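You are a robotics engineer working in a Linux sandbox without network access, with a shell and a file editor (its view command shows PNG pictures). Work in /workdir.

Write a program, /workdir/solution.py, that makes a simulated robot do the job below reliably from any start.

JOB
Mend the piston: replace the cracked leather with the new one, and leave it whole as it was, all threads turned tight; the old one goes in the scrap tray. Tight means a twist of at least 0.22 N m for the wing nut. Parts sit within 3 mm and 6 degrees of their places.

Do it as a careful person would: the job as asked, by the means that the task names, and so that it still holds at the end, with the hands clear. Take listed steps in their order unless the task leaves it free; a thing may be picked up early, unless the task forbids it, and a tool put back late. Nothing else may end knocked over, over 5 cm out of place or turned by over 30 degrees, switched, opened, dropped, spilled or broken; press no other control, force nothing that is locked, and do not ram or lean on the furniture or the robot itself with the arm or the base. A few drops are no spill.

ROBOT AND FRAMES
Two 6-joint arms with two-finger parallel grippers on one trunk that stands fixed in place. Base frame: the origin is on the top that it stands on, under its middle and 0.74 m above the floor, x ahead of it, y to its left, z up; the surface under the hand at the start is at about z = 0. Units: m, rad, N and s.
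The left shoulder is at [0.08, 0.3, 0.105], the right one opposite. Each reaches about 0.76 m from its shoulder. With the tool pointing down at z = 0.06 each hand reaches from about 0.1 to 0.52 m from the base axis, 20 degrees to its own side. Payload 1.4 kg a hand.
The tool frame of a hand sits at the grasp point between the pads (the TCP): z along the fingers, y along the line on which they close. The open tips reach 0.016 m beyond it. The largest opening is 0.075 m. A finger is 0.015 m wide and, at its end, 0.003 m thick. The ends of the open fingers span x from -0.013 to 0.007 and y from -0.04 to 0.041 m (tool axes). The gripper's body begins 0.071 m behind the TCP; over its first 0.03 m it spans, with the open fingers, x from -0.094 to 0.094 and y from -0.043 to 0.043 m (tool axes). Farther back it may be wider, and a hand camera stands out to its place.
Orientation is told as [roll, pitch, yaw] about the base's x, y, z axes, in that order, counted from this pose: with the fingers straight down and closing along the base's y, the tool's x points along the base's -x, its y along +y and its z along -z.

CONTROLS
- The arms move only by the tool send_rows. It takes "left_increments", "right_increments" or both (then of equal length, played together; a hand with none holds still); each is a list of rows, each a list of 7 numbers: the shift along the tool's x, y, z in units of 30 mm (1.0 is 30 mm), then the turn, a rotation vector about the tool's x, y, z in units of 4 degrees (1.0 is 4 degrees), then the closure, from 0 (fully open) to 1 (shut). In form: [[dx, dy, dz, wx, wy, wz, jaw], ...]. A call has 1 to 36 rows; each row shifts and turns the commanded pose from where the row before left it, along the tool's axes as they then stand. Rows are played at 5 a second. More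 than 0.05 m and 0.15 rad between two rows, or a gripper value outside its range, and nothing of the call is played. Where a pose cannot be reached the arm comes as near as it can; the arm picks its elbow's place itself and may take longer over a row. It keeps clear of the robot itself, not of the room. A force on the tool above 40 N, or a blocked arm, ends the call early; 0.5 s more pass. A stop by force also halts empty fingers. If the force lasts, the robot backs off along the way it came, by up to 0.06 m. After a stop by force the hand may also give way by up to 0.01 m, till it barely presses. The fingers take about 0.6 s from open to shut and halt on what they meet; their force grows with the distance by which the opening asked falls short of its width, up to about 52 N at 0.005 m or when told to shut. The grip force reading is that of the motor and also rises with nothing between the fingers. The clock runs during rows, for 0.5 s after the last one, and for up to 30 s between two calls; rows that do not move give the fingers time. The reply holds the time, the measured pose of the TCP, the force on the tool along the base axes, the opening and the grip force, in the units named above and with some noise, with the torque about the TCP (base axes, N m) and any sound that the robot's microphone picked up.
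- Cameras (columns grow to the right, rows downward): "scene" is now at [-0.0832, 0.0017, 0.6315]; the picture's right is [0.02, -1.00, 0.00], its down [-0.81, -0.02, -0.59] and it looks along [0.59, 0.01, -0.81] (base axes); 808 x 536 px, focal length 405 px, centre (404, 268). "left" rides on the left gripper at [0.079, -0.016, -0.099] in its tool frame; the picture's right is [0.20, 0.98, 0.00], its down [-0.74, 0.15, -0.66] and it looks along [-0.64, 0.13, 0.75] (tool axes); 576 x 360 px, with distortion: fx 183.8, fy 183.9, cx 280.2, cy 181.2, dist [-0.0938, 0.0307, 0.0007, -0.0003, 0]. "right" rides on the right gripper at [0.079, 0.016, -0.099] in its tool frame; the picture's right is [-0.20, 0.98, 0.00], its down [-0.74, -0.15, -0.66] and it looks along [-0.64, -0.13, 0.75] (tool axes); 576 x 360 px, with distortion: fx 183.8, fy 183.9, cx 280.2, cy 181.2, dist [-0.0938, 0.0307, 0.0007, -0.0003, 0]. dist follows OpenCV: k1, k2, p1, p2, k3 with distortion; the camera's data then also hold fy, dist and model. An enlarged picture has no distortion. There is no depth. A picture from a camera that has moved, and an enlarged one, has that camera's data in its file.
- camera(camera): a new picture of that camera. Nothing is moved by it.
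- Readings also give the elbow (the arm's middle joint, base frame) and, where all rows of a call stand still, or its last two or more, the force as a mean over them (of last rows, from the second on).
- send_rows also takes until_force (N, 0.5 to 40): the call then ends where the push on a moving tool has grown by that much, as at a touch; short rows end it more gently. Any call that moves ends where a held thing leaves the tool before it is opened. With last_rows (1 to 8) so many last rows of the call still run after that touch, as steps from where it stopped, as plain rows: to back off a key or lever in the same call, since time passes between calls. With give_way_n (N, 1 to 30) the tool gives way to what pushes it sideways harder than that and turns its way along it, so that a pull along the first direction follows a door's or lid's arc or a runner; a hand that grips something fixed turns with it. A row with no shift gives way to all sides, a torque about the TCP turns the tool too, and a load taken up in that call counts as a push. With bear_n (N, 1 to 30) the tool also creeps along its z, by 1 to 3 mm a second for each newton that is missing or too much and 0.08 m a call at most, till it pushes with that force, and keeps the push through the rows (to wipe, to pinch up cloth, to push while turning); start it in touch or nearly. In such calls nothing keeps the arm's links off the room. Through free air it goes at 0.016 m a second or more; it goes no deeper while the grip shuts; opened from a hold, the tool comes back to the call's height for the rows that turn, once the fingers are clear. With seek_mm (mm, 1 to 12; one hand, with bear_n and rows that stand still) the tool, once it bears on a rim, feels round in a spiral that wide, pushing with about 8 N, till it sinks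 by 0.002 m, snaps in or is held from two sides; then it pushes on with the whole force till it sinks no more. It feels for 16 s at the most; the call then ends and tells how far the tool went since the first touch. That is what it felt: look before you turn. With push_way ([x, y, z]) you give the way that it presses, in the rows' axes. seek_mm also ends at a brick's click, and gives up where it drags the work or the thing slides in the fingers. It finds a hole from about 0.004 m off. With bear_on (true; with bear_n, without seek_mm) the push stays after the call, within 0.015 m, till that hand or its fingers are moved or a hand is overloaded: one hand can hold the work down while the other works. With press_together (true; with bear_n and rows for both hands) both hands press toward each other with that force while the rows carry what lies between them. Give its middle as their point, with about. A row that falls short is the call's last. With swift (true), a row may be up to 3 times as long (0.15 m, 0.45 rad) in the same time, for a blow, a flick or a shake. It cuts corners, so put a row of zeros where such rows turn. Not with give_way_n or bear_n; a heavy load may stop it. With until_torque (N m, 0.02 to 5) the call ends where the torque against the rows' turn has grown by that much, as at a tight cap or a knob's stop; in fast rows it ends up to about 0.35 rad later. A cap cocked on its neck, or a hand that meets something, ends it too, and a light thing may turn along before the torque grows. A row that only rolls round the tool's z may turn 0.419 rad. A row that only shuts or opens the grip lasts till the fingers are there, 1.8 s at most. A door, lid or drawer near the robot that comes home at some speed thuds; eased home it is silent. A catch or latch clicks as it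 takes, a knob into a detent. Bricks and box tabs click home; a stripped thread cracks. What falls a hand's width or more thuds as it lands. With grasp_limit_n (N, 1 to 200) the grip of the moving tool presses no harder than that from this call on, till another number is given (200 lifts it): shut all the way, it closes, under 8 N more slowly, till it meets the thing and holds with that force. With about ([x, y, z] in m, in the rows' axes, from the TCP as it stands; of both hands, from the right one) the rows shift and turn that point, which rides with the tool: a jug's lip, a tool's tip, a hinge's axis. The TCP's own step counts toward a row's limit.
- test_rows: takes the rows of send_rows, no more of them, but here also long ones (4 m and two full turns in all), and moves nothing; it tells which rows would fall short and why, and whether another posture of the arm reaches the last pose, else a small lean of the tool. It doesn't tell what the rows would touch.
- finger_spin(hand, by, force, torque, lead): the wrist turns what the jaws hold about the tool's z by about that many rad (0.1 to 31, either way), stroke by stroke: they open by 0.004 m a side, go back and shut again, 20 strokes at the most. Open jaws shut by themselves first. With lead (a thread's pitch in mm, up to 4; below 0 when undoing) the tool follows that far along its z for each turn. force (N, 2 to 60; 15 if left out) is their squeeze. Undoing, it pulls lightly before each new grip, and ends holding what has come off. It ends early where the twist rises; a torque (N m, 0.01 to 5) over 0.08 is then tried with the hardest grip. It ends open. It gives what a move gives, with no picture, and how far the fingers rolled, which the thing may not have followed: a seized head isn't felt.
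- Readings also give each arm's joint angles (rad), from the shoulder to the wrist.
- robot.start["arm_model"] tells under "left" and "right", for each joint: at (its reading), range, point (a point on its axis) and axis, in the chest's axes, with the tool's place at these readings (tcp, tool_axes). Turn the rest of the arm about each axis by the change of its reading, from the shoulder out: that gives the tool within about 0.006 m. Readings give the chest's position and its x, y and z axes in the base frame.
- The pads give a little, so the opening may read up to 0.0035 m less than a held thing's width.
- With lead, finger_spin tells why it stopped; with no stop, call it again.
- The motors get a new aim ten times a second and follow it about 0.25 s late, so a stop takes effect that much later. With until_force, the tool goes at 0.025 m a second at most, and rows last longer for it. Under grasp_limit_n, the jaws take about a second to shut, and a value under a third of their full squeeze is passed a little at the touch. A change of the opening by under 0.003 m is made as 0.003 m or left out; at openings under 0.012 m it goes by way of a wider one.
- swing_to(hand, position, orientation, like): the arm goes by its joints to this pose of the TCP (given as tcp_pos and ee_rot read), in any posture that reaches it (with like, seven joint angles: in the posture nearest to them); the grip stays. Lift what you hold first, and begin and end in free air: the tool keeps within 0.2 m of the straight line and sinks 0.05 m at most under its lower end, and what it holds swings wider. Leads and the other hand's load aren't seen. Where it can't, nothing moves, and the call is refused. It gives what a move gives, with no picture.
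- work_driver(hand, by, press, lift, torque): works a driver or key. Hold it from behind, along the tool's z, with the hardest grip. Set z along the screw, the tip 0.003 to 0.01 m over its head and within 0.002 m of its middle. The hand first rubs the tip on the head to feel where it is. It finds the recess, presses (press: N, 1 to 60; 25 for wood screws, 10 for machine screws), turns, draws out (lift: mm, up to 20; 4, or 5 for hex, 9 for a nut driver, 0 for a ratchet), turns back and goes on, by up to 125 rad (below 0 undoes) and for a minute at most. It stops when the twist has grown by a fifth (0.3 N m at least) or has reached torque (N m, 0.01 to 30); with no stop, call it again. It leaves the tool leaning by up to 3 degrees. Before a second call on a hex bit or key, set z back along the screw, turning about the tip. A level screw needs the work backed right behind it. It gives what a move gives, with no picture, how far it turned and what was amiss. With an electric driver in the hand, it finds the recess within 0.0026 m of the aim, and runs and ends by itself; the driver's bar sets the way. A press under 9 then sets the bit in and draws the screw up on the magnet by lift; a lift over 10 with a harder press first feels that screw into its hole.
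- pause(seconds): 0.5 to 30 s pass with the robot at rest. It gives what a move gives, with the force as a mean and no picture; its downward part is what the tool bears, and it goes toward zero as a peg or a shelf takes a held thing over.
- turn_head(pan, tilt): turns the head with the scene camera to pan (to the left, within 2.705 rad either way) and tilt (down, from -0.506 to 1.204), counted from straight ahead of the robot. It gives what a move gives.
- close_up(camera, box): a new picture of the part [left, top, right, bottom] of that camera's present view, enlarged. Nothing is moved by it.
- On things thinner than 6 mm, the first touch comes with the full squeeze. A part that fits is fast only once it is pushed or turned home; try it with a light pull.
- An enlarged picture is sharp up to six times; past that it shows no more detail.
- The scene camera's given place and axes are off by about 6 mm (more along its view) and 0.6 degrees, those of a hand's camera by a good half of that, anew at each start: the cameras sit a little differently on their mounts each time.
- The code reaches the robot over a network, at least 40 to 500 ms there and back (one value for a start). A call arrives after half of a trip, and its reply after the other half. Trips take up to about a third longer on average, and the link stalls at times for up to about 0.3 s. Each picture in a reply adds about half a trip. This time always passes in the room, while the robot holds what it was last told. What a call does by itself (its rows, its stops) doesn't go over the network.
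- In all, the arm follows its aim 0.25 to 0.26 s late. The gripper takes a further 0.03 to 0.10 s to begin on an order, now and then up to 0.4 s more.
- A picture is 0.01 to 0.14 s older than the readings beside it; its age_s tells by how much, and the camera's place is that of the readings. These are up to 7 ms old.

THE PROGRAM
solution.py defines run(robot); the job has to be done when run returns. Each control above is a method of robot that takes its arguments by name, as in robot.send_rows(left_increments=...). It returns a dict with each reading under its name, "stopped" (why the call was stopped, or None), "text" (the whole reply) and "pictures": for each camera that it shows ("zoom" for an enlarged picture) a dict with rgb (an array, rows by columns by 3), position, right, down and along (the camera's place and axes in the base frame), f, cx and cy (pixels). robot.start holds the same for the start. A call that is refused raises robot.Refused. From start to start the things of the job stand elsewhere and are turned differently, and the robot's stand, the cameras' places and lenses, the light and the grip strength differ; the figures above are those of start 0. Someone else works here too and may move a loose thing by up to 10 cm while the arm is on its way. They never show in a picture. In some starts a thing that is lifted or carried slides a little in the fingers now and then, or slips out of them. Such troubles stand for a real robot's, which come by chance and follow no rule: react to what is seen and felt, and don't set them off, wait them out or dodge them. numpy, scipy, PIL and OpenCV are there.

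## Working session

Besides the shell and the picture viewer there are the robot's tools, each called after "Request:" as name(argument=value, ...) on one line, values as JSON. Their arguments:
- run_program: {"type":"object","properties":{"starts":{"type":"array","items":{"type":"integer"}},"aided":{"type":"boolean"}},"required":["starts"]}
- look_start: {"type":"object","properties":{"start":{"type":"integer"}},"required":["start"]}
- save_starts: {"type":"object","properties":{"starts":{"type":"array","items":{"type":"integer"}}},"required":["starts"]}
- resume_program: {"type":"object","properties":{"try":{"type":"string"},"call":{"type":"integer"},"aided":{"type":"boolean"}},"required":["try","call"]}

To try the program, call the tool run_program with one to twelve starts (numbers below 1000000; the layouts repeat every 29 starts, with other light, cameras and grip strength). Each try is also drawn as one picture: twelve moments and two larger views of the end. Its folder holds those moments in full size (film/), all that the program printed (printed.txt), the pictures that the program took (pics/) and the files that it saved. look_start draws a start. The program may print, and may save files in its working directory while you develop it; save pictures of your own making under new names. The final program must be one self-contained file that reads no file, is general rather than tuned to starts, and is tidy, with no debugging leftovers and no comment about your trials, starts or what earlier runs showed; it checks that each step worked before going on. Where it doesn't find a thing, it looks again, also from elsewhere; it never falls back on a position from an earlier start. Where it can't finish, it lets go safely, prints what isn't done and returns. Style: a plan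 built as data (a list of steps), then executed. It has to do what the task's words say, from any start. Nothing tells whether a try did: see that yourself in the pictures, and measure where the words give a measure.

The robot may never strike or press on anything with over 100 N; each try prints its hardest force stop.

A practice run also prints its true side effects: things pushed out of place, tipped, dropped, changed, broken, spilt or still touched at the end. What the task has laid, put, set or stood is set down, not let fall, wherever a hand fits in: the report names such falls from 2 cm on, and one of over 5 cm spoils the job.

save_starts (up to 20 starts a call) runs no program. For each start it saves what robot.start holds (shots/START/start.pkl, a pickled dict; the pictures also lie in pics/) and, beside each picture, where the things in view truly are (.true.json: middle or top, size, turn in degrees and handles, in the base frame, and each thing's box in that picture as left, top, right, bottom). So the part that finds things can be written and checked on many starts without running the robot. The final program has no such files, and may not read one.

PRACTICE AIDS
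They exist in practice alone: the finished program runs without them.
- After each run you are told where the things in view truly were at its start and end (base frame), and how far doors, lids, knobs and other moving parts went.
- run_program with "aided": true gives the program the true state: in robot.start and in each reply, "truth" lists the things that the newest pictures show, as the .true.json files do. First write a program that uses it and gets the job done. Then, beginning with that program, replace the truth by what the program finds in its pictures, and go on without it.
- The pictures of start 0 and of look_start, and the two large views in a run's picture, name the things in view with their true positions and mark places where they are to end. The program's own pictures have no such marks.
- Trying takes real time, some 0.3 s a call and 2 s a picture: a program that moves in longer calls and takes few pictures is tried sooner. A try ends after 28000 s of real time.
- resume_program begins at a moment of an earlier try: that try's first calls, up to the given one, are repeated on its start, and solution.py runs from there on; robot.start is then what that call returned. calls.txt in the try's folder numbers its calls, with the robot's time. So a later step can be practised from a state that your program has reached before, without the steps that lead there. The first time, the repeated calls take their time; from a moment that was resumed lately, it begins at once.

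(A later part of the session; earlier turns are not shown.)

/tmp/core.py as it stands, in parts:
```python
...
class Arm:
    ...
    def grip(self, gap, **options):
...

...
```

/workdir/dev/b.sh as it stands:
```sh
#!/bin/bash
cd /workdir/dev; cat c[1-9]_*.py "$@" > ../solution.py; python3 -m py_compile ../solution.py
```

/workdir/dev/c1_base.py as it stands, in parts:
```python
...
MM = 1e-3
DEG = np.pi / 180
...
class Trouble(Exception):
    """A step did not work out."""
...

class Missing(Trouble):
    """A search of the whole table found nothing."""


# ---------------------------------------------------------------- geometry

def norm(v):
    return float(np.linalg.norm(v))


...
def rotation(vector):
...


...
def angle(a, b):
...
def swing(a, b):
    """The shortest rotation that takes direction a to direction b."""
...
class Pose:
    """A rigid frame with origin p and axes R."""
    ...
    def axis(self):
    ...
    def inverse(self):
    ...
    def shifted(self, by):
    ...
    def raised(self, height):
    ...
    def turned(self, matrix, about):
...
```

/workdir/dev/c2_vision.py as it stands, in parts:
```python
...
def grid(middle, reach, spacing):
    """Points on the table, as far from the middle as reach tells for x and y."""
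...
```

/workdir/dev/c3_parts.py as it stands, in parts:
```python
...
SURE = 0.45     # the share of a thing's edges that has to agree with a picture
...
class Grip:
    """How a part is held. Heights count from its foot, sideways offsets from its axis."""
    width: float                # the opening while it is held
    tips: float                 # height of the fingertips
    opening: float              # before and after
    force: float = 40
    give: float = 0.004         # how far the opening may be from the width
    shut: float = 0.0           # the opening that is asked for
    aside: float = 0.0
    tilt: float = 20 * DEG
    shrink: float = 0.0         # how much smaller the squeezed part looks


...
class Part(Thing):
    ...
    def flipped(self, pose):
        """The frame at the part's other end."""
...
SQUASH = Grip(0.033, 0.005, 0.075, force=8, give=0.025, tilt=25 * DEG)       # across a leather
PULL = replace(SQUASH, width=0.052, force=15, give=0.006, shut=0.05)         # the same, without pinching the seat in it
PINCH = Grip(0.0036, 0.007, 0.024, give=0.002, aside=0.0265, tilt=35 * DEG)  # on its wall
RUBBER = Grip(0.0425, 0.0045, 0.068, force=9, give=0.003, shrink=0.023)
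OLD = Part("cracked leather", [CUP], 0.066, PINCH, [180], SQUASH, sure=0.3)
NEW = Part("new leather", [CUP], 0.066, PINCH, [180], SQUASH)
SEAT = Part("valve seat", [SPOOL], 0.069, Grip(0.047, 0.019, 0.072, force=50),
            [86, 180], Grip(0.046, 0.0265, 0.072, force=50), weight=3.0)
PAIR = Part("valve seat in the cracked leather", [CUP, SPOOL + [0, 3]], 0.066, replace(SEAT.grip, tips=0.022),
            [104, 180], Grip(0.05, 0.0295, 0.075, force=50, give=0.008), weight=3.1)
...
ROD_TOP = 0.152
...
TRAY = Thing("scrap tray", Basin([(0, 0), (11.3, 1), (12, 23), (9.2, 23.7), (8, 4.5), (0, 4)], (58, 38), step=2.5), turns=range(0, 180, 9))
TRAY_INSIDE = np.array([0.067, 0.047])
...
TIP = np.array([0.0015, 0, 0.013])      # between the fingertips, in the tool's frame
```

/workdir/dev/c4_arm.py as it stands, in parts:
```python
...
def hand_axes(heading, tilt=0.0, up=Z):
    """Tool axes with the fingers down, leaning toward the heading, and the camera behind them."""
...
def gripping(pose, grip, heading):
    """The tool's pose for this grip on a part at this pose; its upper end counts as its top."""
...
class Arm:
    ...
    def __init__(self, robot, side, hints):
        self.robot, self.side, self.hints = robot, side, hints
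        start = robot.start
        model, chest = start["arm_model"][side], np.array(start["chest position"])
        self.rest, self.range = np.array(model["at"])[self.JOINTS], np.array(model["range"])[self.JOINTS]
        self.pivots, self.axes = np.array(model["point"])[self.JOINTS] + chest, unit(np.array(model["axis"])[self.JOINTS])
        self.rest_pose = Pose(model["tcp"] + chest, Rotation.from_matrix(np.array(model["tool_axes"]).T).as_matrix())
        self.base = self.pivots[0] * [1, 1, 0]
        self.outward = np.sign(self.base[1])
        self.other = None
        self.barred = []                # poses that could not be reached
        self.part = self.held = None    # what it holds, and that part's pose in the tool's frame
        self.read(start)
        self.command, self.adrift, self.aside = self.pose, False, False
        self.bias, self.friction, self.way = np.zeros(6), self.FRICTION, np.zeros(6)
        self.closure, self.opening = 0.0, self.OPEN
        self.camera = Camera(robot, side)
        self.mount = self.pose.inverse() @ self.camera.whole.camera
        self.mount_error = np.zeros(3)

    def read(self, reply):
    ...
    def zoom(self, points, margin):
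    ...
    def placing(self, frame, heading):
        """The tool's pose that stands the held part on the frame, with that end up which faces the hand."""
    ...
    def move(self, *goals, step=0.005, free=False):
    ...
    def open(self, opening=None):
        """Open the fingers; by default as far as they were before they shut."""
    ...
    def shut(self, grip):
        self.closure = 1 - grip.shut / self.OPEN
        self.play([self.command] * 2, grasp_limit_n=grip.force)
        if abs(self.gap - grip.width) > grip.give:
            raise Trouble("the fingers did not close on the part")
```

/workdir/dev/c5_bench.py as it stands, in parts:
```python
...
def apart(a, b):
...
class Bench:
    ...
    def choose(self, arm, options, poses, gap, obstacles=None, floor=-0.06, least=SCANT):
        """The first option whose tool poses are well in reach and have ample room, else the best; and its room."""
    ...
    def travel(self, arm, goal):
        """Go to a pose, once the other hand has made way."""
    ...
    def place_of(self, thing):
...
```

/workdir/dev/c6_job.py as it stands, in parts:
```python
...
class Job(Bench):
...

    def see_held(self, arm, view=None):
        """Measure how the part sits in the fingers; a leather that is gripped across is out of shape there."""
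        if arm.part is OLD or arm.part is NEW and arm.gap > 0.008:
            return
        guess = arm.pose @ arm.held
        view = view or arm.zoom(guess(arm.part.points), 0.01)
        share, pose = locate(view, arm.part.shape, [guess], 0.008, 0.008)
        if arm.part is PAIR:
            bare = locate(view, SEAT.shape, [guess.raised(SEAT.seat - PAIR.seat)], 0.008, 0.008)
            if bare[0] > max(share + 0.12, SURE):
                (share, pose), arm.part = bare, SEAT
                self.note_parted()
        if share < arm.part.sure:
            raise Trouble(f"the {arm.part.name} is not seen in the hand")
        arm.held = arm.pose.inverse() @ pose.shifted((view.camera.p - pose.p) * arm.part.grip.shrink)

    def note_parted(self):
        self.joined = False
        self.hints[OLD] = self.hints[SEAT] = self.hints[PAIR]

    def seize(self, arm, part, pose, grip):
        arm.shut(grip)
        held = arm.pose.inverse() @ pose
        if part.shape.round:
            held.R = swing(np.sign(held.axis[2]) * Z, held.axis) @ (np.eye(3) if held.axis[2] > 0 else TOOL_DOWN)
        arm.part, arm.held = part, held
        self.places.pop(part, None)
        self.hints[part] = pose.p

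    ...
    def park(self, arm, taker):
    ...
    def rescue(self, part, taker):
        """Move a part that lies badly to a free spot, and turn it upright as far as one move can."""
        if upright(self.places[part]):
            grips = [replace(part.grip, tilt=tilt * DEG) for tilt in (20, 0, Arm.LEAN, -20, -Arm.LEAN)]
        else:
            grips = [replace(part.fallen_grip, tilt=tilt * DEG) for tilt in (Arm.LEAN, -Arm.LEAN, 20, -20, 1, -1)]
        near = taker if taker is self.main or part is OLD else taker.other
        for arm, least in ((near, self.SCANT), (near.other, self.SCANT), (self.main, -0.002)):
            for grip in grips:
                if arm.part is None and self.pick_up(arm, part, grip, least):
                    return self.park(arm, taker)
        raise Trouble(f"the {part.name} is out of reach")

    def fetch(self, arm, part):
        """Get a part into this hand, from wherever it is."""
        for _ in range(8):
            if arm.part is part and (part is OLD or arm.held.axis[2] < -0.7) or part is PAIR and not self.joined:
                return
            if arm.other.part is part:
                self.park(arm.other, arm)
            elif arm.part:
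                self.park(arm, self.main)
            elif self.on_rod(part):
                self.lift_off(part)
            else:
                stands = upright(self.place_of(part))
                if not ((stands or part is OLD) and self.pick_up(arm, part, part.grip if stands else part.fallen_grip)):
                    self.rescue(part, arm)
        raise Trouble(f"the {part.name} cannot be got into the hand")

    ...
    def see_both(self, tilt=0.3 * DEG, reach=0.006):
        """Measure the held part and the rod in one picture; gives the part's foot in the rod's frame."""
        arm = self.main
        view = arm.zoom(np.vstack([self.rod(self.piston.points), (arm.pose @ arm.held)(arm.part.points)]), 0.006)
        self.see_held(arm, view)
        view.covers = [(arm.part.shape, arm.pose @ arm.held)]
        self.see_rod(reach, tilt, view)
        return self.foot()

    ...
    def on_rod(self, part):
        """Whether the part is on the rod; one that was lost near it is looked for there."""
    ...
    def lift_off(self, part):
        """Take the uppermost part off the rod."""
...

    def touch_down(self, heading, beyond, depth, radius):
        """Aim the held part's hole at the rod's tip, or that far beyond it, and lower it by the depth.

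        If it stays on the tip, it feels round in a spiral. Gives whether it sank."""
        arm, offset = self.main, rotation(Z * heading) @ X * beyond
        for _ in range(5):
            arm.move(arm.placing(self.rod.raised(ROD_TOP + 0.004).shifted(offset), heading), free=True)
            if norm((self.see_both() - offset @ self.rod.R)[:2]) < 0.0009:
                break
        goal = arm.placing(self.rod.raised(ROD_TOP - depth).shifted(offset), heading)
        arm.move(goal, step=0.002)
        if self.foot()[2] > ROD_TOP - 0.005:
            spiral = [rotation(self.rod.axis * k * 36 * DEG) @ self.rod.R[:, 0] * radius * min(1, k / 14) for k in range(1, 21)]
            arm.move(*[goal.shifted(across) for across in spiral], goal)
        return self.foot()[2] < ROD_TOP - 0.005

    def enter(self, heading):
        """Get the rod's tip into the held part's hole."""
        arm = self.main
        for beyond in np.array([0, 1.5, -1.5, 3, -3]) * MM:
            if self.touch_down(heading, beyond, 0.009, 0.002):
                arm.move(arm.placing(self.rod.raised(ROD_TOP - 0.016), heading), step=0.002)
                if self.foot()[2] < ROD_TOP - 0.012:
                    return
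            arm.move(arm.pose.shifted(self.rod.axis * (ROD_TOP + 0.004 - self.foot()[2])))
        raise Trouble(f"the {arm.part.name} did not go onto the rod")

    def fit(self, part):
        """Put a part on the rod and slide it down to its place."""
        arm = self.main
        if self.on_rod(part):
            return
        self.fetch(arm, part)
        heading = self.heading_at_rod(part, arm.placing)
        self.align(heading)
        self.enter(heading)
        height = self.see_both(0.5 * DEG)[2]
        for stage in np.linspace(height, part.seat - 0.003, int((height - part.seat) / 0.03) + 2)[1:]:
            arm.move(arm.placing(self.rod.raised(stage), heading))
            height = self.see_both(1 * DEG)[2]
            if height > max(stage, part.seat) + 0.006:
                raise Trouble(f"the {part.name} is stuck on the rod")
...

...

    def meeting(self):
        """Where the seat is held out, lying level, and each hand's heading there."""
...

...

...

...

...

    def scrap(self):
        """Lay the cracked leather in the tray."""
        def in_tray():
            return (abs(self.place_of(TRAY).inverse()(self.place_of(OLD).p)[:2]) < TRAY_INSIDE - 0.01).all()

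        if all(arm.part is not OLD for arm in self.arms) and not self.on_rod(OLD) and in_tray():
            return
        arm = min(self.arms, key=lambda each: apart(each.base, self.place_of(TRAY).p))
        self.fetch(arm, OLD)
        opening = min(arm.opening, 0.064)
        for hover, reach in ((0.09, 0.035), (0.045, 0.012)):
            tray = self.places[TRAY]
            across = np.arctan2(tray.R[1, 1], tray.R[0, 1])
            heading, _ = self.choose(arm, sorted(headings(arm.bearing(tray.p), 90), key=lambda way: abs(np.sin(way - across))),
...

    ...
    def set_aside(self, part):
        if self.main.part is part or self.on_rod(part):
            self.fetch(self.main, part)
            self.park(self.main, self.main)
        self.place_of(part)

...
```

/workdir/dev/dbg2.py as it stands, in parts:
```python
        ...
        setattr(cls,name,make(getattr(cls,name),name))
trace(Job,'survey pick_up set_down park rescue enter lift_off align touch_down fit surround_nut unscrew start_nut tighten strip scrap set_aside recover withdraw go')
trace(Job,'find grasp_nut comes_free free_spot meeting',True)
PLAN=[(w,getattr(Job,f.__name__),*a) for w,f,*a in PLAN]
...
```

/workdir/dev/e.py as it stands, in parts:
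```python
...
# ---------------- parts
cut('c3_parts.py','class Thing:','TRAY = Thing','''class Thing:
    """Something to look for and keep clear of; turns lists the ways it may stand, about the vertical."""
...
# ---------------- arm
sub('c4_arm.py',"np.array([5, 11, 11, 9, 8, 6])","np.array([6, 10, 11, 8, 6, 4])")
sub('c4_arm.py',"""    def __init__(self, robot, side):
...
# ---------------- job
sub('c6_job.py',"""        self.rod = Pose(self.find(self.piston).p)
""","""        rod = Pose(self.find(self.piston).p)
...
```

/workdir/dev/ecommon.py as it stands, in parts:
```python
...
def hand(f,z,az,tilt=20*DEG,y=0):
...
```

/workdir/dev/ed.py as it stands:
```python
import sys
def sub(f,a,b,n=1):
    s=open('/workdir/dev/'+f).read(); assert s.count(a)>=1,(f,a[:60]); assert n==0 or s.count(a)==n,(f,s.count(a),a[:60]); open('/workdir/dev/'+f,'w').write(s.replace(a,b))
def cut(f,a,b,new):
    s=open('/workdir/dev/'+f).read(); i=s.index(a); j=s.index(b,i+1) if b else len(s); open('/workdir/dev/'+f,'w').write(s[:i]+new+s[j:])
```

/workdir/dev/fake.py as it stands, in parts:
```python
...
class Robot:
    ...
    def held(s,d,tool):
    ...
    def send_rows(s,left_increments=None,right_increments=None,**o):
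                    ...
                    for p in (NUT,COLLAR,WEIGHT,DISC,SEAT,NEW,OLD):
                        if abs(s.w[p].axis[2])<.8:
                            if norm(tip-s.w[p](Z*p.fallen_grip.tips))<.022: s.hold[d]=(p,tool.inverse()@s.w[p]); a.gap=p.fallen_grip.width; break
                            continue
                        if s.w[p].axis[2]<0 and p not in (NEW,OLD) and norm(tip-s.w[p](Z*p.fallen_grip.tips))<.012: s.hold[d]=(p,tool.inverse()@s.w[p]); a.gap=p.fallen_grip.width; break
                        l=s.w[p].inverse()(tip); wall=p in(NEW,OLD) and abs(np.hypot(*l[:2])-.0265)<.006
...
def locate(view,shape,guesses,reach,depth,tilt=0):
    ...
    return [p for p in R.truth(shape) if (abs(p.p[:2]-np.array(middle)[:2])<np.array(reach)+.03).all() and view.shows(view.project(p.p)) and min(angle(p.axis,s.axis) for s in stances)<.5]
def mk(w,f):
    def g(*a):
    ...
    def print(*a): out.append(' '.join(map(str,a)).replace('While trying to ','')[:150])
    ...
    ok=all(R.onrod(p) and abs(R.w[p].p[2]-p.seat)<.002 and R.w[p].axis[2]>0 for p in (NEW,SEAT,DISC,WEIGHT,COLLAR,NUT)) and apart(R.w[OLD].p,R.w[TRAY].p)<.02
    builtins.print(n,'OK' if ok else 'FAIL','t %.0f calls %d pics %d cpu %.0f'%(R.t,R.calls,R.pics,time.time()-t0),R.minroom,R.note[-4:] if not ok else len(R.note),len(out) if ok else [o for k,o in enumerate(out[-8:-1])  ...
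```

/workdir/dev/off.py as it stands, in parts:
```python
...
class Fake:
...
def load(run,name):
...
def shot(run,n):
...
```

```bash
cd /workdir/dev; mkdir -p bak/f; cp c?_*.py bak/f/; python3 - <<'E'
from ed import *
sub('c1_base.py','''class Missing(Trouble):
    """A search of the whole table found nothing."""
''','''class Missing(Trouble):
    """A search of the whole table found nothing."""


class Wedged(Trouble):
    """A part lies where the fingers cannot get at it."""
''')
sub('c3_parts.py','''    shut: float = 0.0           # the opening that is asked for
''','')
sub('c3_parts.py','''PULL = replace(SQUASH, width=0.052, force=15, give=0.006, shut=0.05)         # the same, without pinching the seat in it
''','''PULL = replace(SQUASH, width=0.052, tips=0.002, force=25, give=0.007)        # the same, while it clings to the seat
''')
sub('c4_arm.py','''        self.closure = 1 - grip.shut / self.OPEN
''','''        self.closure = 1.0
''')
sub('c4_arm.py','''        self.read(start)
        self.command, self.adrift''','''        self.square = False             # that part was seen to sit in the fingers as its own grip has it
        self.read(start)
        self.command, self.adrift''')
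cut('c6_job.py','    def see_held(self','    def note_parted','''    def locate_held(self, arm, view, part, guess):
        """Fit a held part to the picture; it may have swung about the line between the fingertips."""
        fit = locate(view, part.shape, [guess], 0.008, 0.008)
        if fit[0] < 0.7:
            swung = [guess.turned(rotation(arm.pose.R[:, 1] * turn * DEG), arm.pose(TIP)) for turn in range(-66, 67, 12)]
            other = locate(view, part.shape, swung, 0.008, 0.008)
            if other[0] > fit[0] + 0.08:
                return other
        return fit

    def see_held(self, arm, view=None):
        """Measure how the part sits in the fingers; a leather that is gripped across is out of shape there."""
        arm.square = False
        if arm.part is OLD or arm.part is NEW and arm.gap > 0.008:
            return
        guess = arm.pose @ arm.held
        view = view or arm.zoom(guess(arm.part.points), 0.012)
        share, pose = self.locate_held(arm, view, arm.part, guess)
        if arm.part is PAIR:
            bare = self.locate_held(arm, view, SEAT, guess.raised(SEAT.seat - PAIR.seat))
            if bare[0] > max(share + 0.2, SURE):
                (share, pose), arm.part = bare, SEAT
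                self.note_parted()
        if share < arm.part.sure:
            raise Trouble(f"the {arm.part.name} is not seen in the hand")
        arm.held = arm.pose.inverse() @ pose.shifted((view.camera.p - pose.p) * arm.part.grip.shrink)
        arm.square = angle(hand_axes(0, arm.part.grip.tilt) @ arm.held.axis, Z) < 15 * DEG

''')
sub('c6_job.py','''        arm.part, arm.held = part, held
''','''        arm.part, arm.held, arm.square = part, held, False
''')
sub('c6_job.py','''        raise Trouble(f"the {part.name} is out of reach")
''','''        raise Wedged(f"the {part.name} is out of reach")
''')
sub('c6_job.py','''        """Get a part into this hand, from wherever it is."""
        for _ in range(8):
            if arm.part is part and (part is OLD or arm.held.axis[2] < -0.7) or part is PAIR and not self.joined:''','''        """Get a part squarely into this hand, from wherever it is."""
        for _ in range(8):
            if arm.part is part and (part is OLD or arm.square) or part is PAIR and not self.joined:''')
sub('c6_job.py','''        self.see_held(arm, view)
        view.covers''','''        self.see_held(arm, view)
        if not arm.square:
            raise Trouble(f"the {arm.part.name} has tipped in the fingers")
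        view.covers''')
cut('c6_job.py','    def touch_down(self','    def fit(self','''    def touch_down(self, heading, beyond, depth, radius):
        """Aim the held part's hole at the rod's tip, or that far beyond it, and lower it by the depth.

        If it stays on the tip, it feels round in a spiral. Gives whether it sank."""
        arm, offset = self.main, rotation(Z * heading) @ X * beyond

        def over(height):
            return arm.placing(self.rod.raised(ROD_TOP + height).shifted(offset), heading)

        for _ in range(5):
            arm.move(over(0.01), over(0.004), step=0.003, free=True)    # from above, so that the joints lag as they will
            if norm((self.see_both() - offset @ self.rod.R)[:2]) < 0.0009:
                break
        goal = over(-depth)
        arm.move(goal, step=0.002)
        if self.foot()[2] > ROD_TOP - 0.004:
            spiral = [rotation(self.rod.axis * k * 36 * DEG) @ self.rod.R[:, 0] * radius * min(1, k / 14) for k in range(1, 21)]
            arm.move(*[goal.shifted(across) for across in spiral], goal)
        return self.foot()[2] < ROD_TOP - 0.004

    def enter(self, heading):
        """Get the rod's tip into the held part's hole; gives the height of the part's foot."""
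        arm = self.main
        for beyond in np.array([0, 1.5, -1.5, 3, -3]) * MM:
            if self.touch_down(heading, beyond, 0.007, 0.002) and self.see_both()[2] < ROD_TOP:
                arm.move(arm.placing(self.rod.raised(ROD_TOP - 0.016), heading), step=0.002)
                foot = self.see_both(0.5 * DEG)
                if foot[2] < ROD_TOP - 0.011 and norm(foot[:2]) < 0.005:
                    return foot[2]
            arm.move(arm.pose.shifted(self.rod.axis * (ROD_TOP + 0.01 - self.foot()[2])))
        raise Trouble(f"the {arm.part.name} did not go onto the rod")

''')
sub('c6_job.py','''        self.enter(heading)
        height = self.see_both(0.5 * DEG)[2]
''','''        height = self.enter(heading)
''')
cut('c6_job.py','    def meeting(self','    def scrap(self','''    def meeting(self, take):
        """Where the seat is held out, lying level, for the other hand at this heading; and the holder's heading."""
        holder, helper = self.main, self.helper

        def holding(heading):
            return [holder.placing(frame, heading)]

        def taking(heading):
            return [gripping(OLD.flipped(frame).raised(back), PULL, heading) for back in (0, 0.07)]

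        best = self.SCANT, None
        for place in sorted((spot + Z * z for spot in grid((0.28, 0), (0.08, 0.12), 0.04) for z in (0.14, 0.18, 0.22, 0.26)),
                            key=lambda place: place[2] + apart(place, np.array([0.28, 0, 0]))):
            frame = Pose(place, swing(Z, Y * holder.outward))
            hold, room = self.choose(holder, np.array([0, 45, 90]) * DEG * holder.outward, holding, holder.gap, floor=0.01)
            if room > best[0]:
                room = min(room, self.choose(helper, [take], taking, helper.OPEN, floor=0.01)[1])
                if room > best[0]:
                    best = room, (frame, hold, take)
            if best[0] == self.AMPLE:
                break
        return best[1]

    def draw_off(self, facing):
        """Tug at the gripped leather till it gives way and squashes, then draw it off in a lighter grip."""
        helper = self.helper
        for back in np.arange(0.002, 0.025, 0.002):
            if helper.gap < PULL.width:
                break
            with suppress(Stopped):
                helper.move(facing(back))
        with suppress(Trouble):
            helper.shut(SQUASH)
        for _ in range(2):
            with suppress(Stopped):
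                helper.move(facing(0.035), step=0.002)

    def strip(self):
        """Lift the seat off with the cracked leather, and pull that off it with the other hand.

        Where there is room, that hand has one finger under the leather."""
        holder, helper = self.main, self.helper
        try:
            self.fetch(holder, PAIR)
        except Missing:
            self.note_parted()
        if not self.joined:
            return
        meeting = self.meeting(0.0) or self.meeting(45 * DEG * helper.outward)
        if not meeting:
            raise Trouble("no room for both hands to meet")
        frame, hold, take = meeting
        self.travel(holder, holder.placing(frame, hold))
        self.see_held(holder)
        pose = holder.pose @ holder.held

        def facing(back):
            return gripping(OLD.flipped(pose).raised(back), PULL, take)

        helper.open(PULL.opening)
        self.go(helper, facing(0.07))
        try:
            pose = self.see(helper, PAIR, pose, 0.035)
            for force in (PULL.force, 45, 45):
                for back in (0.025, 0):
                    helper.move(facing(back), free=True)
                    with suppress(Trouble):
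                        pose = self.see(helper, PAIR, pose, 0.009)
                helper.move(facing(0), free=True)
                self.seize(helper, OLD, pose, replace(PULL, force=force))
                self.draw_off(facing)
                self.see_held(holder)
                if not self.joined:
                    self.hints[OLD] = pose.p
                    return
                helper.open()
            raise Trouble("the cracked leather does not come off the seat")
        finally:
            helper.move(facing(0.07), step=0.01)

''')
sub('c6_job.py','''        """Lay the cracked leather in the tray."""
        def in_tray():
            return (abs(self.place_of(TRAY).inverse()(self.place_of(OLD).p)[:2]) < TRAY_INSIDE - 0.01).all()

        if all(arm.part is not OLD for arm in self.arms) and not self.on_rod(OLD) and in_tray():
            return
        arm = min(self.arms, key=lambda each: apart(each.base, self.place_of(TRAY).p))
        self.fetch(arm, OLD)
''','''        """Lay the cracked leather in the tray."""
        def in_tray():
            return (abs(self.place_of(TRAY).inverse()(self.place_of(OLD).p)[:2]) < TRAY_INSIDE - 0.01).all()

        arm = min(self.arms, key=lambda each: apart(each.base, self.place_of(TRAY).p))
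        try:
            self.fetch(arm, OLD)
        except Wedged:
            if in_tray():
                return
            raise
''')
sub('c6_job.py','''        if self.main.part is part or self.on_rod(part):
            self.fetch(self.main, part)
            self.park(self.main, self.main)
''','''        if self.on_rod(part):
            self.lift_off(part)
        if self.main.part:
            self.park(self.main, self.main)
''')
E
grep -n "shut" c?_*.py | head -20; python3 - <<'E'
exec(open('/workdir/dev/off.py').read())
for n in (110,111,112): v=shot('030_start108',n); print(v.centre,v.f,v.camera.axis)
E
```

```text
c4_arm.py:236:        """Open the fingers; by default as far as they were before they shut."""
c4_arm.py:241:    def shut(self, grip):
c6_job.py:70:        arm.shut(grip)
c6_job.py:346:        arm.shut(NUT.grip)
c6_job.py:455:            helper.shut(SQUASH)
[281.5 332.8] 409.8 [ 0.81 -0.37 -0.45]
[277.6 332.5] 415.3 [ 0.82 -0.37 -0.43]
[277.5 334.6] 421.3 [ 0.82 -0.38 -0.43]
```

```bash
cd /workdir/dev; cat > t_held.py <<'E'
exec(open('/workdir/dev/off.py').read())
import types,collections,multiprocessing as mp
F=Fake(0); arms=[Arm(F,s,{}) for s in ('left','right')]
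P={'new':NEW,'seat':SEAT,'pair':PAIR,'disc':DISC,'weight':WEIGHT,'collar':COLLAR,'nut':NUT}
def one(r):
    S=pickle.load(open('/workdir/runs/%s/shots.pkl'%r,'rb')); out=[]; good={}
    L=open('/workdir/runs/%s/log.txt'%r).read().split('\n'); gap={}; g=75; side=0
    for l in L:
        w=l.split()
        if w[:1]==['mv']: g=float(l.split('gap')[1].split()[0]); side=w[1]=='r'
        if w[:1]==['see']: gap.setdefault(w[1],(g,side))
    for n,m in S.items():
        if not m['fits'] or m['fits'][0][0] not in P or n not in gap: continue
        name,q,p,R,_=m['fits'][0]; part=P[name]; g,side=gap[n]
        if abs(g*1e-3-part.grip.width)>.003: continue
        v=shot(r,int(n)); a=types.SimpleNamespace(pose=v.camera@arms[side].mount.inverse()); pose=Pose(p,R)
        if norm(pose.p-a.pose(TIP))>.05: continue
        if q>.6 or name not in good: good[name]=a.pose.inverse()@pose
        if name=='pair' and len(m['fits'])>1 and m['fits'][1][1]>q+.1: part=SEAT; guess=(a.pose@good[name]).raised(.003); q=m['fits'][1][1]
        else: guess=a.pose@good[name]
        if q<.7:
            q0=locate(v,part.shape,[guess],.008,.008)[0]
            s,f=Job.locate_held(None,a,v,part,guess); out.append((r,n,name,round(q0,2),round(s,2),round(angle(f.axis,guess.axis)/DEG)))
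    return out
runs=[os.path.basename(d) for d in sorted(glob.glob('/workdir/runs/0[23][09]_*')) if os.path.basename(d)[:3] in ('029','030') and os.path.exists(d+'/shots.pkl')]
with mp.Pool(4) as p: res=sum(p.map(one,runs),[])
print(len(res),collections.Counter(r[2] for r in res))
for r in res:
    if r[5]>8 or r[4]<.5: print(*r)
E
nproc; time python3 t_held.py 2>&1 | head -50
```

```text
2
145 Counter({'new': 63, 'disc': 39, 'pair': 14, 'seat': 14, 'nut': 13, 'collar': 1, 'weight': 1})
030_start108 114 disc 0.46 0.91 16
030_start108 115 disc 0.44 0.9 17
030_start108 116 disc 0.45 0.89 18
030_start108 117 disc 0.5 0.77 41
030_start108 118 disc 0.45 0.71 40
030_start108 121 disc 0.42 0.42 3
030_start108 122 disc 0.51 0.65 62
030_start108 123 disc 0.53 0.63 62
030_start108 124 disc 0.45 0.67 62
030_start108 125 disc 0.47 0.59 62
030_start108 126 disc 0.48 0.63 72
030_start108 127 disc 0.34 0.51 64
030_start88 066 pair 0.39 0.91 20
030_start88 067 pair 0.39 0.92 20
030_start88 068 pair 0.37 0.9 20
030_start88 069 pair 0.4 0.92 20
030_start88 070 pair 0.37 0.92 20
030_start88 071 pair 0.22 0.52 20
real	1m18.377s
user	2m29.884s
sys	0m1.354s
```

```bash
cd /workdir/dev; python3 - <<'E'
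from ed import *
sub('fake.py',"if abs(s.w[p].axis[2])<.8:\n","if any(x and x[0] is p for x in s.hold.values()): continue\n                        if abs(s.w[p].axis[2])<.8 and s.w[p].p[2]<.06:\n")
sub('fake.py',"s.w[p].axis[2]<0 and p not in","s.w[p].axis[2]<-.8 and p not in")
sub('fake.py',"def mk(w,f):","_m=Job.meeting\ndef meeting(s,t):\n    r=_m(s,t); R.meet=r and ((r[0].p*1e3).round().astype(int).tolist(),round(r[1]/DEG),round(r[2]/DEG)); return r\nJob.meeting=meeting\ndef mk(w,f):")
sub('fake.py',"R.minroom,R.note","R.minroom[:2],getattr(R,'meet',0),R.note")
E
(python3 fake.py "range(0,15)" > /tmp/f1.txt 2>&1 &  python3 fake.py "range(15,29)" > /tmp/f2.txt 2>&1; wait); cat /tmp/f1.txt /tmp/f2.txt | cut -c1-200
```

```text
0 OK t 1021 calls 506 pics 156 cpu 19 (0.023, 'piston') ([280, -40, 180], 0, 0) 0 1
1 OK t 1016 calls 504 pics 156 cpu 14 (0.016, 'leaflet') ([280, -40, 180], 0, 0) 0 1
2 OK t 1008 calls 502 pics 156 cpu 15 (0.02, 'piston') ([280, -40, 180], 0, 0) 0 1
3 OK t 1001 calls 497 pics 156 cpu 20 (0.021, 'piston') ([280, -40, 180], 0, 0) 0 1
4 OK t 1004 calls 493 pics 156 cpu 21 (0.023, 'piston') ([280, -40, 180], 0, 0) 0 1
5 OK t 1099 calls 548 pics 159 cpu 20 (0.023, 'piston') ([360, -40, 140], 0, 0) 0 1
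6 OK t 1002 calls 498 pics 156 cpu 15 (0.023, 'piston') ([280, -40, 180], 0, 0) 0 1
7 OK t 1036 calls 512 pics 156 cpu 15 (0.023, 'piston') ([280, -40, 180], 0, 0) 0 1
8 OK t 1012 calls 507 pics 156 cpu 15 (0.023, 'piston') ([280, -40, 180], 0, 0) 0 1
9 OK t 1037 calls 527 pics 156 cpu 17 (0.015, 'leaflet') ([280, -40, 180], 0, 0) 0 1
10 OK t 1000 calls 485 pics 156 cpu 21 (0.023, 'piston') ([280, -40, 180], 0, 0) 0 1
11 OK t 1006 calls 497 pics 156 cpu 18 (0.023, 'piston') ([280, -40, 180], 0, 0) 0 1
12 OK t 1026 calls 514 pics 156 cpu 13 (0.021, 'piston') ([280, -40, 180], 0, 0) 0 1
13 OK t 1010 calls 503 pics 156 cpu 12 (0.023, 'piston') ([280, -40, 180], 0, 0) 0 1
14 OK t 1003 calls 495 pics 156 cpu 12 (0.021, 'piston') ([280, -40, 180], 0, 0) 0 1
15 OK t 1016 calls 497 pics 156 cpu 18 (0.021, 'piston') ([280, -40, 180], 0, 0) 0 1
16 OK t 1038 calls 524 pics 156 cpu 15 (0.024, 'piston') ([280, -40, 180], 0, 0) 0 1
17 OK t 1046 calls 520 pics 156 cpu 14 (0.018, 'leaflet') ([280, 0, 220], 0, 0) 0 1
18 OK t 1034 calls 518 pics 156 cpu 20 (0.023, 'piston') ([280, -40, 180], 0, 0) 0 1
19 OK t 1005 calls 501 pics 156 cpu 18 (0.023, 'piston') ([280, -40, 180], 0, 0) 0 1
20 OK t 1049 calls 533 pics 156 cpu 15 (0.023, 'piston') ([280, -40, 180], 0, 0) 0 1
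21 OK t 1029 calls 516 pics 156 cpu 14 (0.023, 'piston') ([280, -40, 180], 0, 0) 0 1
22 OK t 1033 calls 515 pics 156 cpu 14 (0.023, 'piston') ([280, -40, 180], 0, 0) 0 1
23 OK t 1038 calls 516 pics 156 cpu 14 (0.022, 'piston') ([280, -40, 180], 0, 0) 0 1
24 OK t 1030 calls 516 pics 156 cpu 15 (0.023, 'piston') ([280, -40, 180], 0, 0) 0 1
25 OK t 1013 calls 502 pics 156 cpu 17 (0.023, 'piston') ([280, -40, 180], 0, 0) 0 1
26 OK t 1042 calls 525 pics 156 cpu 18 (0.018, 'piston') ([280, -40, 220], 0, 0) 0 1
27 OK t 1042 calls 522 pics 156 cpu 17 (0.023, 'piston') ([280, -40, 180], 0, 0) 0 1
28 OK t 1003 calls 491 pics 156 cpu 14 (0.023, 'piston') ([280, -40, 180], 0, 0) 0 1
```

```bash
cd /workdir/dev; sed -i "s/'find grasp_nut comes_free free_spot meeting'/'find grasp_nut comes_free free_spot meeting'/; s/survey pick_up/survey draw_off pick_up/" dbg2.py; ./b.sh dbg2.py; mkdir -p /tmp/snap; (nohup python3 fake.py "range(29,87)" msfl > /tmp/f1.txt 2>&1 &) ; (nohup python3 fake.py "range(0,29)" srm > /tmp/f2.txt 2>&1 &)
```

```text
(no output)
```

Request:
run_program(starts=[126,127,129,131,132,135,136,138,140,141,143,144])

```text
start 126: the program ran to its end; ended at 1150 s after 668 calls; force stops 0; side effects: none; picture: runs/045_start126/film.png
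truly, at the start (base frame, m): new leather middle [0.195, -0.076, 0.008], turned 11.0 degrees; brass valve seat middle [0.29, 0.15, 0.084], turned -90.0 degrees; red valve disc middle [0.29, 0.15, 0.104], turned -90.0 degrees; iron valve weight middle [0.29, 0.15, 0.119], turned -90.0 degrees; steel collar middle [0.29, 0.15, 0.136], turned -90.0 degrees; wing nut middle [0.29, 0.15, 0.154], turned -90.0 degrees; cracked leather middle [0.29, 0.15, 0.073], turned -90.0 degrees; scrap top [0.37, -0.1, 0.004], turned -90.0 degrees; piston leaflet middle [0.557, 0.168, 0.133], turned -91.0 degrees; scrap tray middle [0.37, -0.1, 0.012], turned -90.0 degrees; seedling pot middle [0.65, -0.44, 0.043], turned 0.0 degrees
truly, at the end (base frame, m): new leather middle [0.29, 0.149, 0.074], turned 77.0 degrees; brass valve seat middle [0.29, 0.149, 0.085], turned -91.0 degrees; red valve disc middle [0.291, 0.15, 0.104], turned -2.0 degrees; iron valve weight middle [0.291, 0.15, 0.119], turned -91.0 degrees; steel collar middle [0.291, 0.15, 0.136], turned -4.0 degrees; wing nut middle [0.29, 0.15, 0.154], turned -103.0 degrees; cracked leather middle [0.375, -0.096, 0.012], turned 62.0 degrees; scrap top [0.37, -0.091, 0.004], turned -90.0 degrees; scrap tray middle [0.37, -0.091, 0.012], turned -90.0 degrees; piston leaflet middle [0.557, 0.168, 0.133], turned -91.0 degrees; seedling pot middle [0.65, -0.44, 0.043], turned 0.0 degrees
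The piston is mended.

start 127: the program ran to its end; ended at 1293 s after 676 calls; force stops 0; side effects: none; picture: runs/045_start127/film.png
truly, at the start (base frame, m): new leather middle [0.318, 0.02, 0.008], turned 89.0 degrees; brass valve seat middle [0.29, 0.15, 0.084], turned -90.0 degrees; red valve disc middle [0.29, 0.15, 0.104], turned -90.0 degrees; iron valve weight middle [0.29, 0.15, 0.119], turned -90.0 degrees; steel collar middle [0.29, 0.15, 0.136], turned -90.0 degrees; wing nut middle [0.29, 0.15, 0.154], turned -90.0 degrees; cracked leather middle [0.29, 0.15, 0.073], turned -90.0 degrees; scrap top [0.37, -0.1, 0.004], turned -90.0 degrees; piston leaflet middle [0.593, 0.223, 0.133], turned -85.0 degrees; scrap tray middle [0.37, -0.1, 0.012], turned -90.0 degrees; seedling pot middle [0.65, -0.44, 0.043], turned 0.0 degrees
truly, at the end (base frame, m): 
The piston is mended.

start 129: the program ran to its end; ended at 1326 s after 675 calls; force stops 0; side effects: none; picture: runs/045_start129/film.png
truly, at the start (base frame, m): new leather middle [0.193, 0.135, 0.008], turned 37.0 degrees; brass valve seat middle [0.29, 0.15, 0.084], turned -90.0 degrees; red valve disc middle [0.29, 0.15, 0.104], turned -90.0 degrees; iron valve weight middle [0.29, 0.15, 0.119], turned -90.0 degrees; steel collar middle [0.29, 0.15, 0.136], turned -90.0 degrees; wing nut middle [0.29, 0.15, 0.154], turned -90.0 degrees; cracked leather middle [0.29, 0.15, 0.073], turned -90.0 degrees; scrap top [0.297, -0.08, 0.004], turned 154.0 degrees; piston leaflet middle [0.572, 0.251, 0.133], turned -85.0 degrees; scrap tray middle [0.297, -0.08, 0.012], turned 154.0 degrees; seedling pot middle [0.65, -0.44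, 0.043], turned 0.0 degrees
truly, at the end (base frame, m): 
The piston is mended.

start 131: the program ran to its end; ended at 1334 s after 747 calls; force stops 0; side effects: none; picture: runs/045_start131/film.png
truly, at the start (base frame, m): new leather middle [0.229, 0.024, 0.008], turned 17.0 degrees; brass valve seat middle [0.29, 0.15, 0.084], turned -90.0 degrees; red valve disc middle [0.29, 0.15, 0.104], turned -90.0 degrees; iron valve weight middle [0.29, 0.15, 0.119], turned -90.0 degrees; steel collar middle [0.29, 0.15, 0.136], turned -90.0 degrees; wing nut middle [0.29, 0.15, 0.154], turned -90.0 degrees; cracked leather middle [0.29, 0.15, 0.073], turned -90.0 degrees; scrap top [0.37, -0.1, 0.004], turned -90.0 degrees; piston leaflet middle [0.495, 0.314, 0.133], turned -73.0 degrees; scrap tray middle [0.37, -0.1, 0.012], turned -90.0 degrees; seedling pot middle [0.65, -0.44, 0.043], turned 0.0 degrees
truly, at the end (base frame, m): 
While trying to fit the new leather: the new leather is not seen in the hand.
While trying to turn the wing nut tight: the arm fell short.
The piston is mended.

start 132: the program ran to its end; ended at 1276 s after 744 calls; force stops 0; side effects: none; picture: runs/045_start132/film.png
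truly, at the start (base frame, m): new leather middle [0.167, 0.093, 0.008], turned -110.0 degrees; brass valve seat middle [0.29, 0.15, 0.084], turned -90.0 degrees; red valve disc middle [0.29, 0.15, 0.104], turned -90.0 degrees; iron valve weight middle [0.29, 0.15, 0.119], turned -90.0 degrees; steel collar middle [0.29, 0.15, 0.136], turned -90.0 degrees; wing nut middle [0.29, 0.15, 0.154], turned -90.0 degrees; cracked leather middle [0.29, 0.15, 0.073], turned -90.0 degrees; scrap top [0.283, -0.116, 0.004], turned 62.0 degrees; piston leaflet middle [0.57, 0.251, 0.133], turned -94.0 degrees; scrap tray middle [0.283, -0.116, 0.012], turned 62.0 degrees; seedling pot middle [0.65, -0.44, 0.043], turned 0.0 degrees
truly, at the end (base frame, m): 
While trying to fit the new leather: the new leather is not seen in the hand.
While trying to fit the collar: the collar is not where it was expected.
The piston is mended.

start 135: the program ran to its end; ended at 1234 s after 719 calls; force stops 0; side effects: none; picture: runs/045_start135/film.png
truly, at the start (base frame, m): new leather middle [0.218, 0.026, 0.008], turned 63.0 degrees; brass valve seat middle [0.29, 0.15, 0.084], turned -90.0 degrees; red valve disc middle [0.29, 0.15, 0.104], turned -90.0 degrees; iron valve weight middle [0.29, 0.15, 0.119], turned -90.0 degrees; steel collar middle [0.29, 0.15, 0.136], turned -90.0 degrees; wing nut middle [0.29, 0.15, 0.154], turned -90.0 degrees; cracked leather middle [0.29, 0.15, 0.073], turned -90.0 degrees; scrap top [0.37, -0.1, 0.004], turned -90.0 degrees; piston leaflet middle [0.613, 0.268, 0.133], turned -89.0 degrees; scrap tray middle [0.37, -0.1, 0.012], turned -90.0 degrees; seedling pot middle [0.65, -0.44, 0.043], turned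 0.0 degrees
truly, at the end (base frame, m): new leather middle [0.291, 0.149, 0.074], turned 92.0 degrees; brass valve seat middle [0.29, 0.15, 0.085], turned -90.0 degrees; red valve disc middle [0.29, 0.149, 0.104], turned -89.0 degrees; iron valve weight middle [0.291, 0.15, 0.119], turned -77.0 degrees; steel collar middle [0.291, 0.15, 0.136], turned -88.0 degrees; wing nut middle [0.29, 0.15, 0.154], turned -106.0 degrees; cracked leather middle [0.372, -0.106, 0.012], turned 56.0 degrees; scrap top [0.372, -0.111, 0.004], turned -90.0 degrees; scrap tray middle [0.372, -0.111, 0.012], turned -90.0 degrees; piston leaflet middle [0.613, 0.268, 0.133], turned -89.0 degrees; seedling pot middle [0.65, -0.44, 0.043], turned 0.0 degrees
While trying to fit the valve weight: stopped in row 1 (left hand): the held thing left the tool; the commanded pose is now the measured one.
The piston is mended.

start 136: the program ran to its end; ended at 1328 s after 720 calls; force stops 0; side effects: none; picture: runs/045_start136/film.png
truly, at the start (base frame, m): new leather middle [0.403, 0.113, 0.008], turned -90.0 degrees; brass valve seat middle [0.29, 0.15, 0.084], turned -90.0 degrees; red valve disc middle [0.29, 0.15, 0.104], turned -90.0 degrees; iron valve weight middle [0.29, 0.15, 0.119], turned -90.0 degrees; steel collar middle [0.29, 0.15, 0.136], turned -90.0 degrees; wing nut middle [0.29, 0.15, 0.154], turned -90.0 degrees; cracked leather middle [0.29, 0.15, 0.073], turned -90.0 degrees; scrap top [0.37, -0.1, 0.004], turned -90.0 degrees; piston leaflet middle [0.575, 0.299, 0.133], turned -96.0 degrees; scrap tray middle [0.37, -0.1, 0.012], turned -90.0 degrees; seedling pot middle [0.65, -0.44, 0.043], turned 0.0 degrees
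truly, at the end (base frame, m): new leather middle [0.29, 0.15, 0.073], turned -132.0 degrees; brass valve seat middle [0.29, 0.15, 0.084], turned -2.0 degrees; red valve disc middle [0.29, 0.15, 0.104], turned -109.0 degrees; iron valve weight middle [0.289, 0.15, 0.119], turned -91.0 degrees; steel collar middle [0.29, 0.149, 0.136], turned -2.0 degrees; wing nut middle [0.29, 0.15, 0.154], turned -109.0 degrees; cracked leather middle [0.371, -0.096, 0.012], turned 69.0 degrees; scrap top [0.37, -0.092, 0.004], turned -90.0 degrees; piston leaflet middle [0.575, 0.299, 0.133], turned -96.0 degrees; scrap tray middle [0.37, -0.092, 0.012], turned -90.0 degrees; seedling pot middle [0.65, -0.44, 0.043], turned 0.0 degrees
While trying to set the valve disc aside: stopped in row 2 (left hand): the held thing left the tool; the commanded pose is now the measured one.
The piston is mended.

start 138: the program ran to its end; ended at 1301 s after 723 calls; force stops 0; side effects: none; picture: runs/045_start138/film.png
truly, at the start (base frame, m): new leather middle [0.222, -0.007, 0.008], turned 17.0 degrees; brass valve seat middle [0.29, 0.15, 0.084], turned -90.0 degrees; red valve disc middle [0.29, 0.15, 0.104], turned -90.0 degrees; iron valve weight middle [0.29, 0.15, 0.119], turned -90.0 degrees; steel collar middle [0.29, 0.15, 0.136], turned -90.0 degrees; wing nut middle [0.29, 0.15, 0.154], turned -90.0 degrees; cracked leather middle [0.29, 0.15, 0.073], turned -90.0 degrees; scrap top [0.37, -0.1, 0.004], turned -90.0 degrees; piston leaflet middle [0.571, 0.193, 0.133], turned -91.0 degrees; scrap tray middle [0.37, -0.1, 0.012], turned -90.0 degrees; seedling pot middle [0.65, -0.44, 0.043], turned 0.0 degrees
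truly, at the end (base frame, m): 
While trying to set the valve disc aside: stopped in row 2 (left hand): the held thing left the tool; the commanded pose is now the measured one.
While trying to set the valve disc aside: the fingers did not close on the part.
The piston is mended.

start 140: the program ran to its end; ended at 1236 s after 659 calls; force stops 0; side effects: none; picture: runs/045_start140/film.png
truly, at the start (base frame, m): new leather middle [0.385, 0.075, 0.008], turned -143.0 degrees; brass valve seat middle [0.29, 0.15, 0.084], turned -90.0 degrees; red valve disc middle [0.29, 0.15, 0.104], turned -90.0 degrees; iron valve weight middle [0.29, 0.15, 0.119], turned -90.0 degrees; steel collar middle [0.29, 0.15, 0.136], turned -90.0 degrees; wing nut middle [0.29, 0.15, 0.154], turned -90.0 degrees; cracked leather middle [0.29, 0.15, 0.073], turned -90.0 degrees; scrap top [0.37, -0.1, 0.004], turned -90.0 degrees; piston leaflet middle [0.586, 0.2, 0.133], turned -85.0 degrees; scrap tray middle [0.37, -0.1, 0.012], turned -90.0 degrees; seedling pot middle [0.65, -0.44, 0.043], turned 0.0 degrees
truly, at the end (base frame, m): new leather middle [0.29, 0.15, 0.074], turned -98.0 degrees; brass valve seat middle [0.29, 0.15, 0.085], turned 3.0 degrees; red valve disc middle [0.29, 0.151, 0.104], turned -44.0 degrees; iron valve weight middle [0.29, 0.151, 0.12], turned -89.0 degrees; steel collar middle [0.291, 0.151, 0.137], turned 5.0 degrees; wing nut middle [0.309, 0.283, 0.008], turned 30.0 degrees; cracked leather middle [0.378, -0.098, 0.012], turned 59.0 degrees; scrap top [0.37, -0.1, 0.004], turned -90.0 degrees; scrap tray middle [0.37, -0.1, 0.012], turned -90.0 degrees; piston leaflet middle [0.586, 0.2, 0.133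], turned -85.0 degrees; seedling pot middle [0.65, -0.44, 0.043], turned 0.0 degrees
While trying to unscrew the wing nut and set it aside: the arm fell short.
While trying to unscrew the wing nut and set it aside: the arm fell short.
While trying to fit the new leather: the new leather is not seen in the hand.
While trying to start the wing nut on its thread: the wing nut slipped from the fingers.
While trying to start the wing nut on its thread: stopped in row 2 (left hand): the held thing left the tool; the commanded pose is now the measured one.
While trying to start the wing nut on its thread: the wing nut is out of reach.
While trying to start the wing nut on its thread: the wing nut is out of reach.
While trying to start the wing nut on its thread: the wing nut is out of reach.
While trying to start the wing nut on its thread: the wing nut is out of reach.
Not done: start the wing nut on its thread; turn the wing nut tight; take the hands clear.

start 141: the program ran to its end; ended at 1203 s after 690 calls; force stops 0; side effects: none; picture: runs/045_start141/film.png
truly, at the start (base frame, m): new leather middle [0.232, 0.008, 0.008], turned -173.0 degrees; brass valve seat middle [0.29, 0.15, 0.084], turned -90.0 degrees; red valve disc middle [0.29, 0.15, 0.104], turned -90.0 degrees; iron valve weight middle [0.29, 0.15, 0.119], turned -90.0 degrees; steel collar middle [0.29, 0.15, 0.136], turned -90.0 degrees; wing nut middle [0.29, 0.15, 0.154], turned -90.0 degrees; cracked leather middle [0.29, 0.15, 0.073], turned -90.0 degrees; scrap top [0.37, -0.1, 0.004], turned -90.0 degrees; piston leaflet middle [0.588, 0.242, 0.133], turned -97.0 degrees; scrap tray middle [0.37, -0.1, 0.012], turned -90.0 degrees; seedling pot middle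 [0.65, -0.44, 0.043], turned 0.0 degrees
truly, at the end (base frame, m): new leather middle [0.29, 0.15, 0.074], turned 155.0 degrees; brass valve seat middle [0.29, 0.151, 0.085], turned -89.0 degrees; red valve disc middle [0.29, 0.15, 0.104], turned -89.0 degrees; iron valve weight middle [0.29, 0.151, 0.119], turned -89.0 degrees; steel collar middle [0.29, 0.151, 0.136], turned -45.0 degrees; wing nut middle [0.29, 0.15, 0.154], turned -102.0 degrees; cracked leather middle [0.37, -0.097, 0.012], turned 69.0 degrees; scrap top [0.37, -0.1, 0.004], turned -90.0 degrees; scrap tray middle [0.37, -0.1, 0.012], turned -90.0 degrees; piston leaflet middle [0.588, 0.242, 0.133], turned -97.0 degrees; seedling pot middle [0.65, -0.44, 0.043], turned 0.0 degrees
While trying to set the valve disc aside: the fingers did not close on the part.
The piston is mended.

start 143: the program ran to its end; ended at 1392 s after 775 calls; force stops 1, the hardest at 40 N; side effects: none; picture: runs/045_start143/film.png
truly, at the start (base frame, m): new leather middle [0.225, 0.016, 0.008], turned 101.0 degrees; brass valve seat middle [0.29, 0.15, 0.084], turned -90.0 degrees; red valve disc middle [0.29, 0.15, 0.104], turned -90.0 degrees; iron valve weight middle [0.29, 0.15, 0.119], turned -90.0 degrees; steel collar middle [0.29, 0.15, 0.136], turned -90.0 degrees; wing nut middle [0.29, 0.15, 0.154], turned -90.0 degrees; cracked leather middle [0.29, 0.15, 0.073], turned -90.0 degrees; scrap top [0.37, -0.1, 0.004], turned -90.0 degrees; piston leaflet middle [0.558, 0.296, 0.133], turned -103.0 degrees; scrap tray middle [0.37, -0.1, 0.012], turned -90.0 degrees; seedling pot middle [0.65, -0.44, 0.043], turned 0.0 degrees
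truly, at the end (base frame, m): 
While trying to unscrew the wing nut and set it aside: the wing nut slipped from the fingers.
While trying to start the wing nut on its thread: the wing nut slipped from the fingers.
While trying to start the wing nut on its thread: stopped in row 6 (left hand): the held thing left the tool; the commanded pose is now the measured one.
While trying to start the wing nut on its thread: stopped in row 2 (left hand): the force on the tool passed its limit at 40 N (the readings are from after the stop); the commanded pose is now the measured one.
The piston is mended.

start 144: the program ran to its end; ended at 1172 s after 691 calls; force stops 0; side effects: none; picture: runs/045_start144/film.png
truly, at the start (base frame, m): new leather middle [0.151, 0.089, 0.008], turned 153.0 degrees; brass valve seat middle [0.29, 0.15, 0.084], turned -90.0 degrees; red valve disc middle [0.29, 0.15, 0.104], turned -90.0 degrees; iron valve weight middle [0.29, 0.15, 0.119], turned -90.0 degrees; steel collar middle [0.29, 0.15, 0.136], turned -90.0 degrees; wing nut middle [0.29, 0.15, 0.154], turned -90.0 degrees; cracked leather middle [0.29, 0.15, 0.073], turned -90.0 degrees; scrap top [0.37, -0.1, 0.004], turned -90.0 degrees; piston leaflet middle [0.526, 0.202, 0.133], turned -89.0 degrees; scrap tray middle [0.37, -0.1, 0.012], turned -90.0 degrees; seedling pot middle [0.65, -0.44, 0.043], turned 0.0 degrees
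truly, at the end (base frame, m): 
The piston is mended.
```

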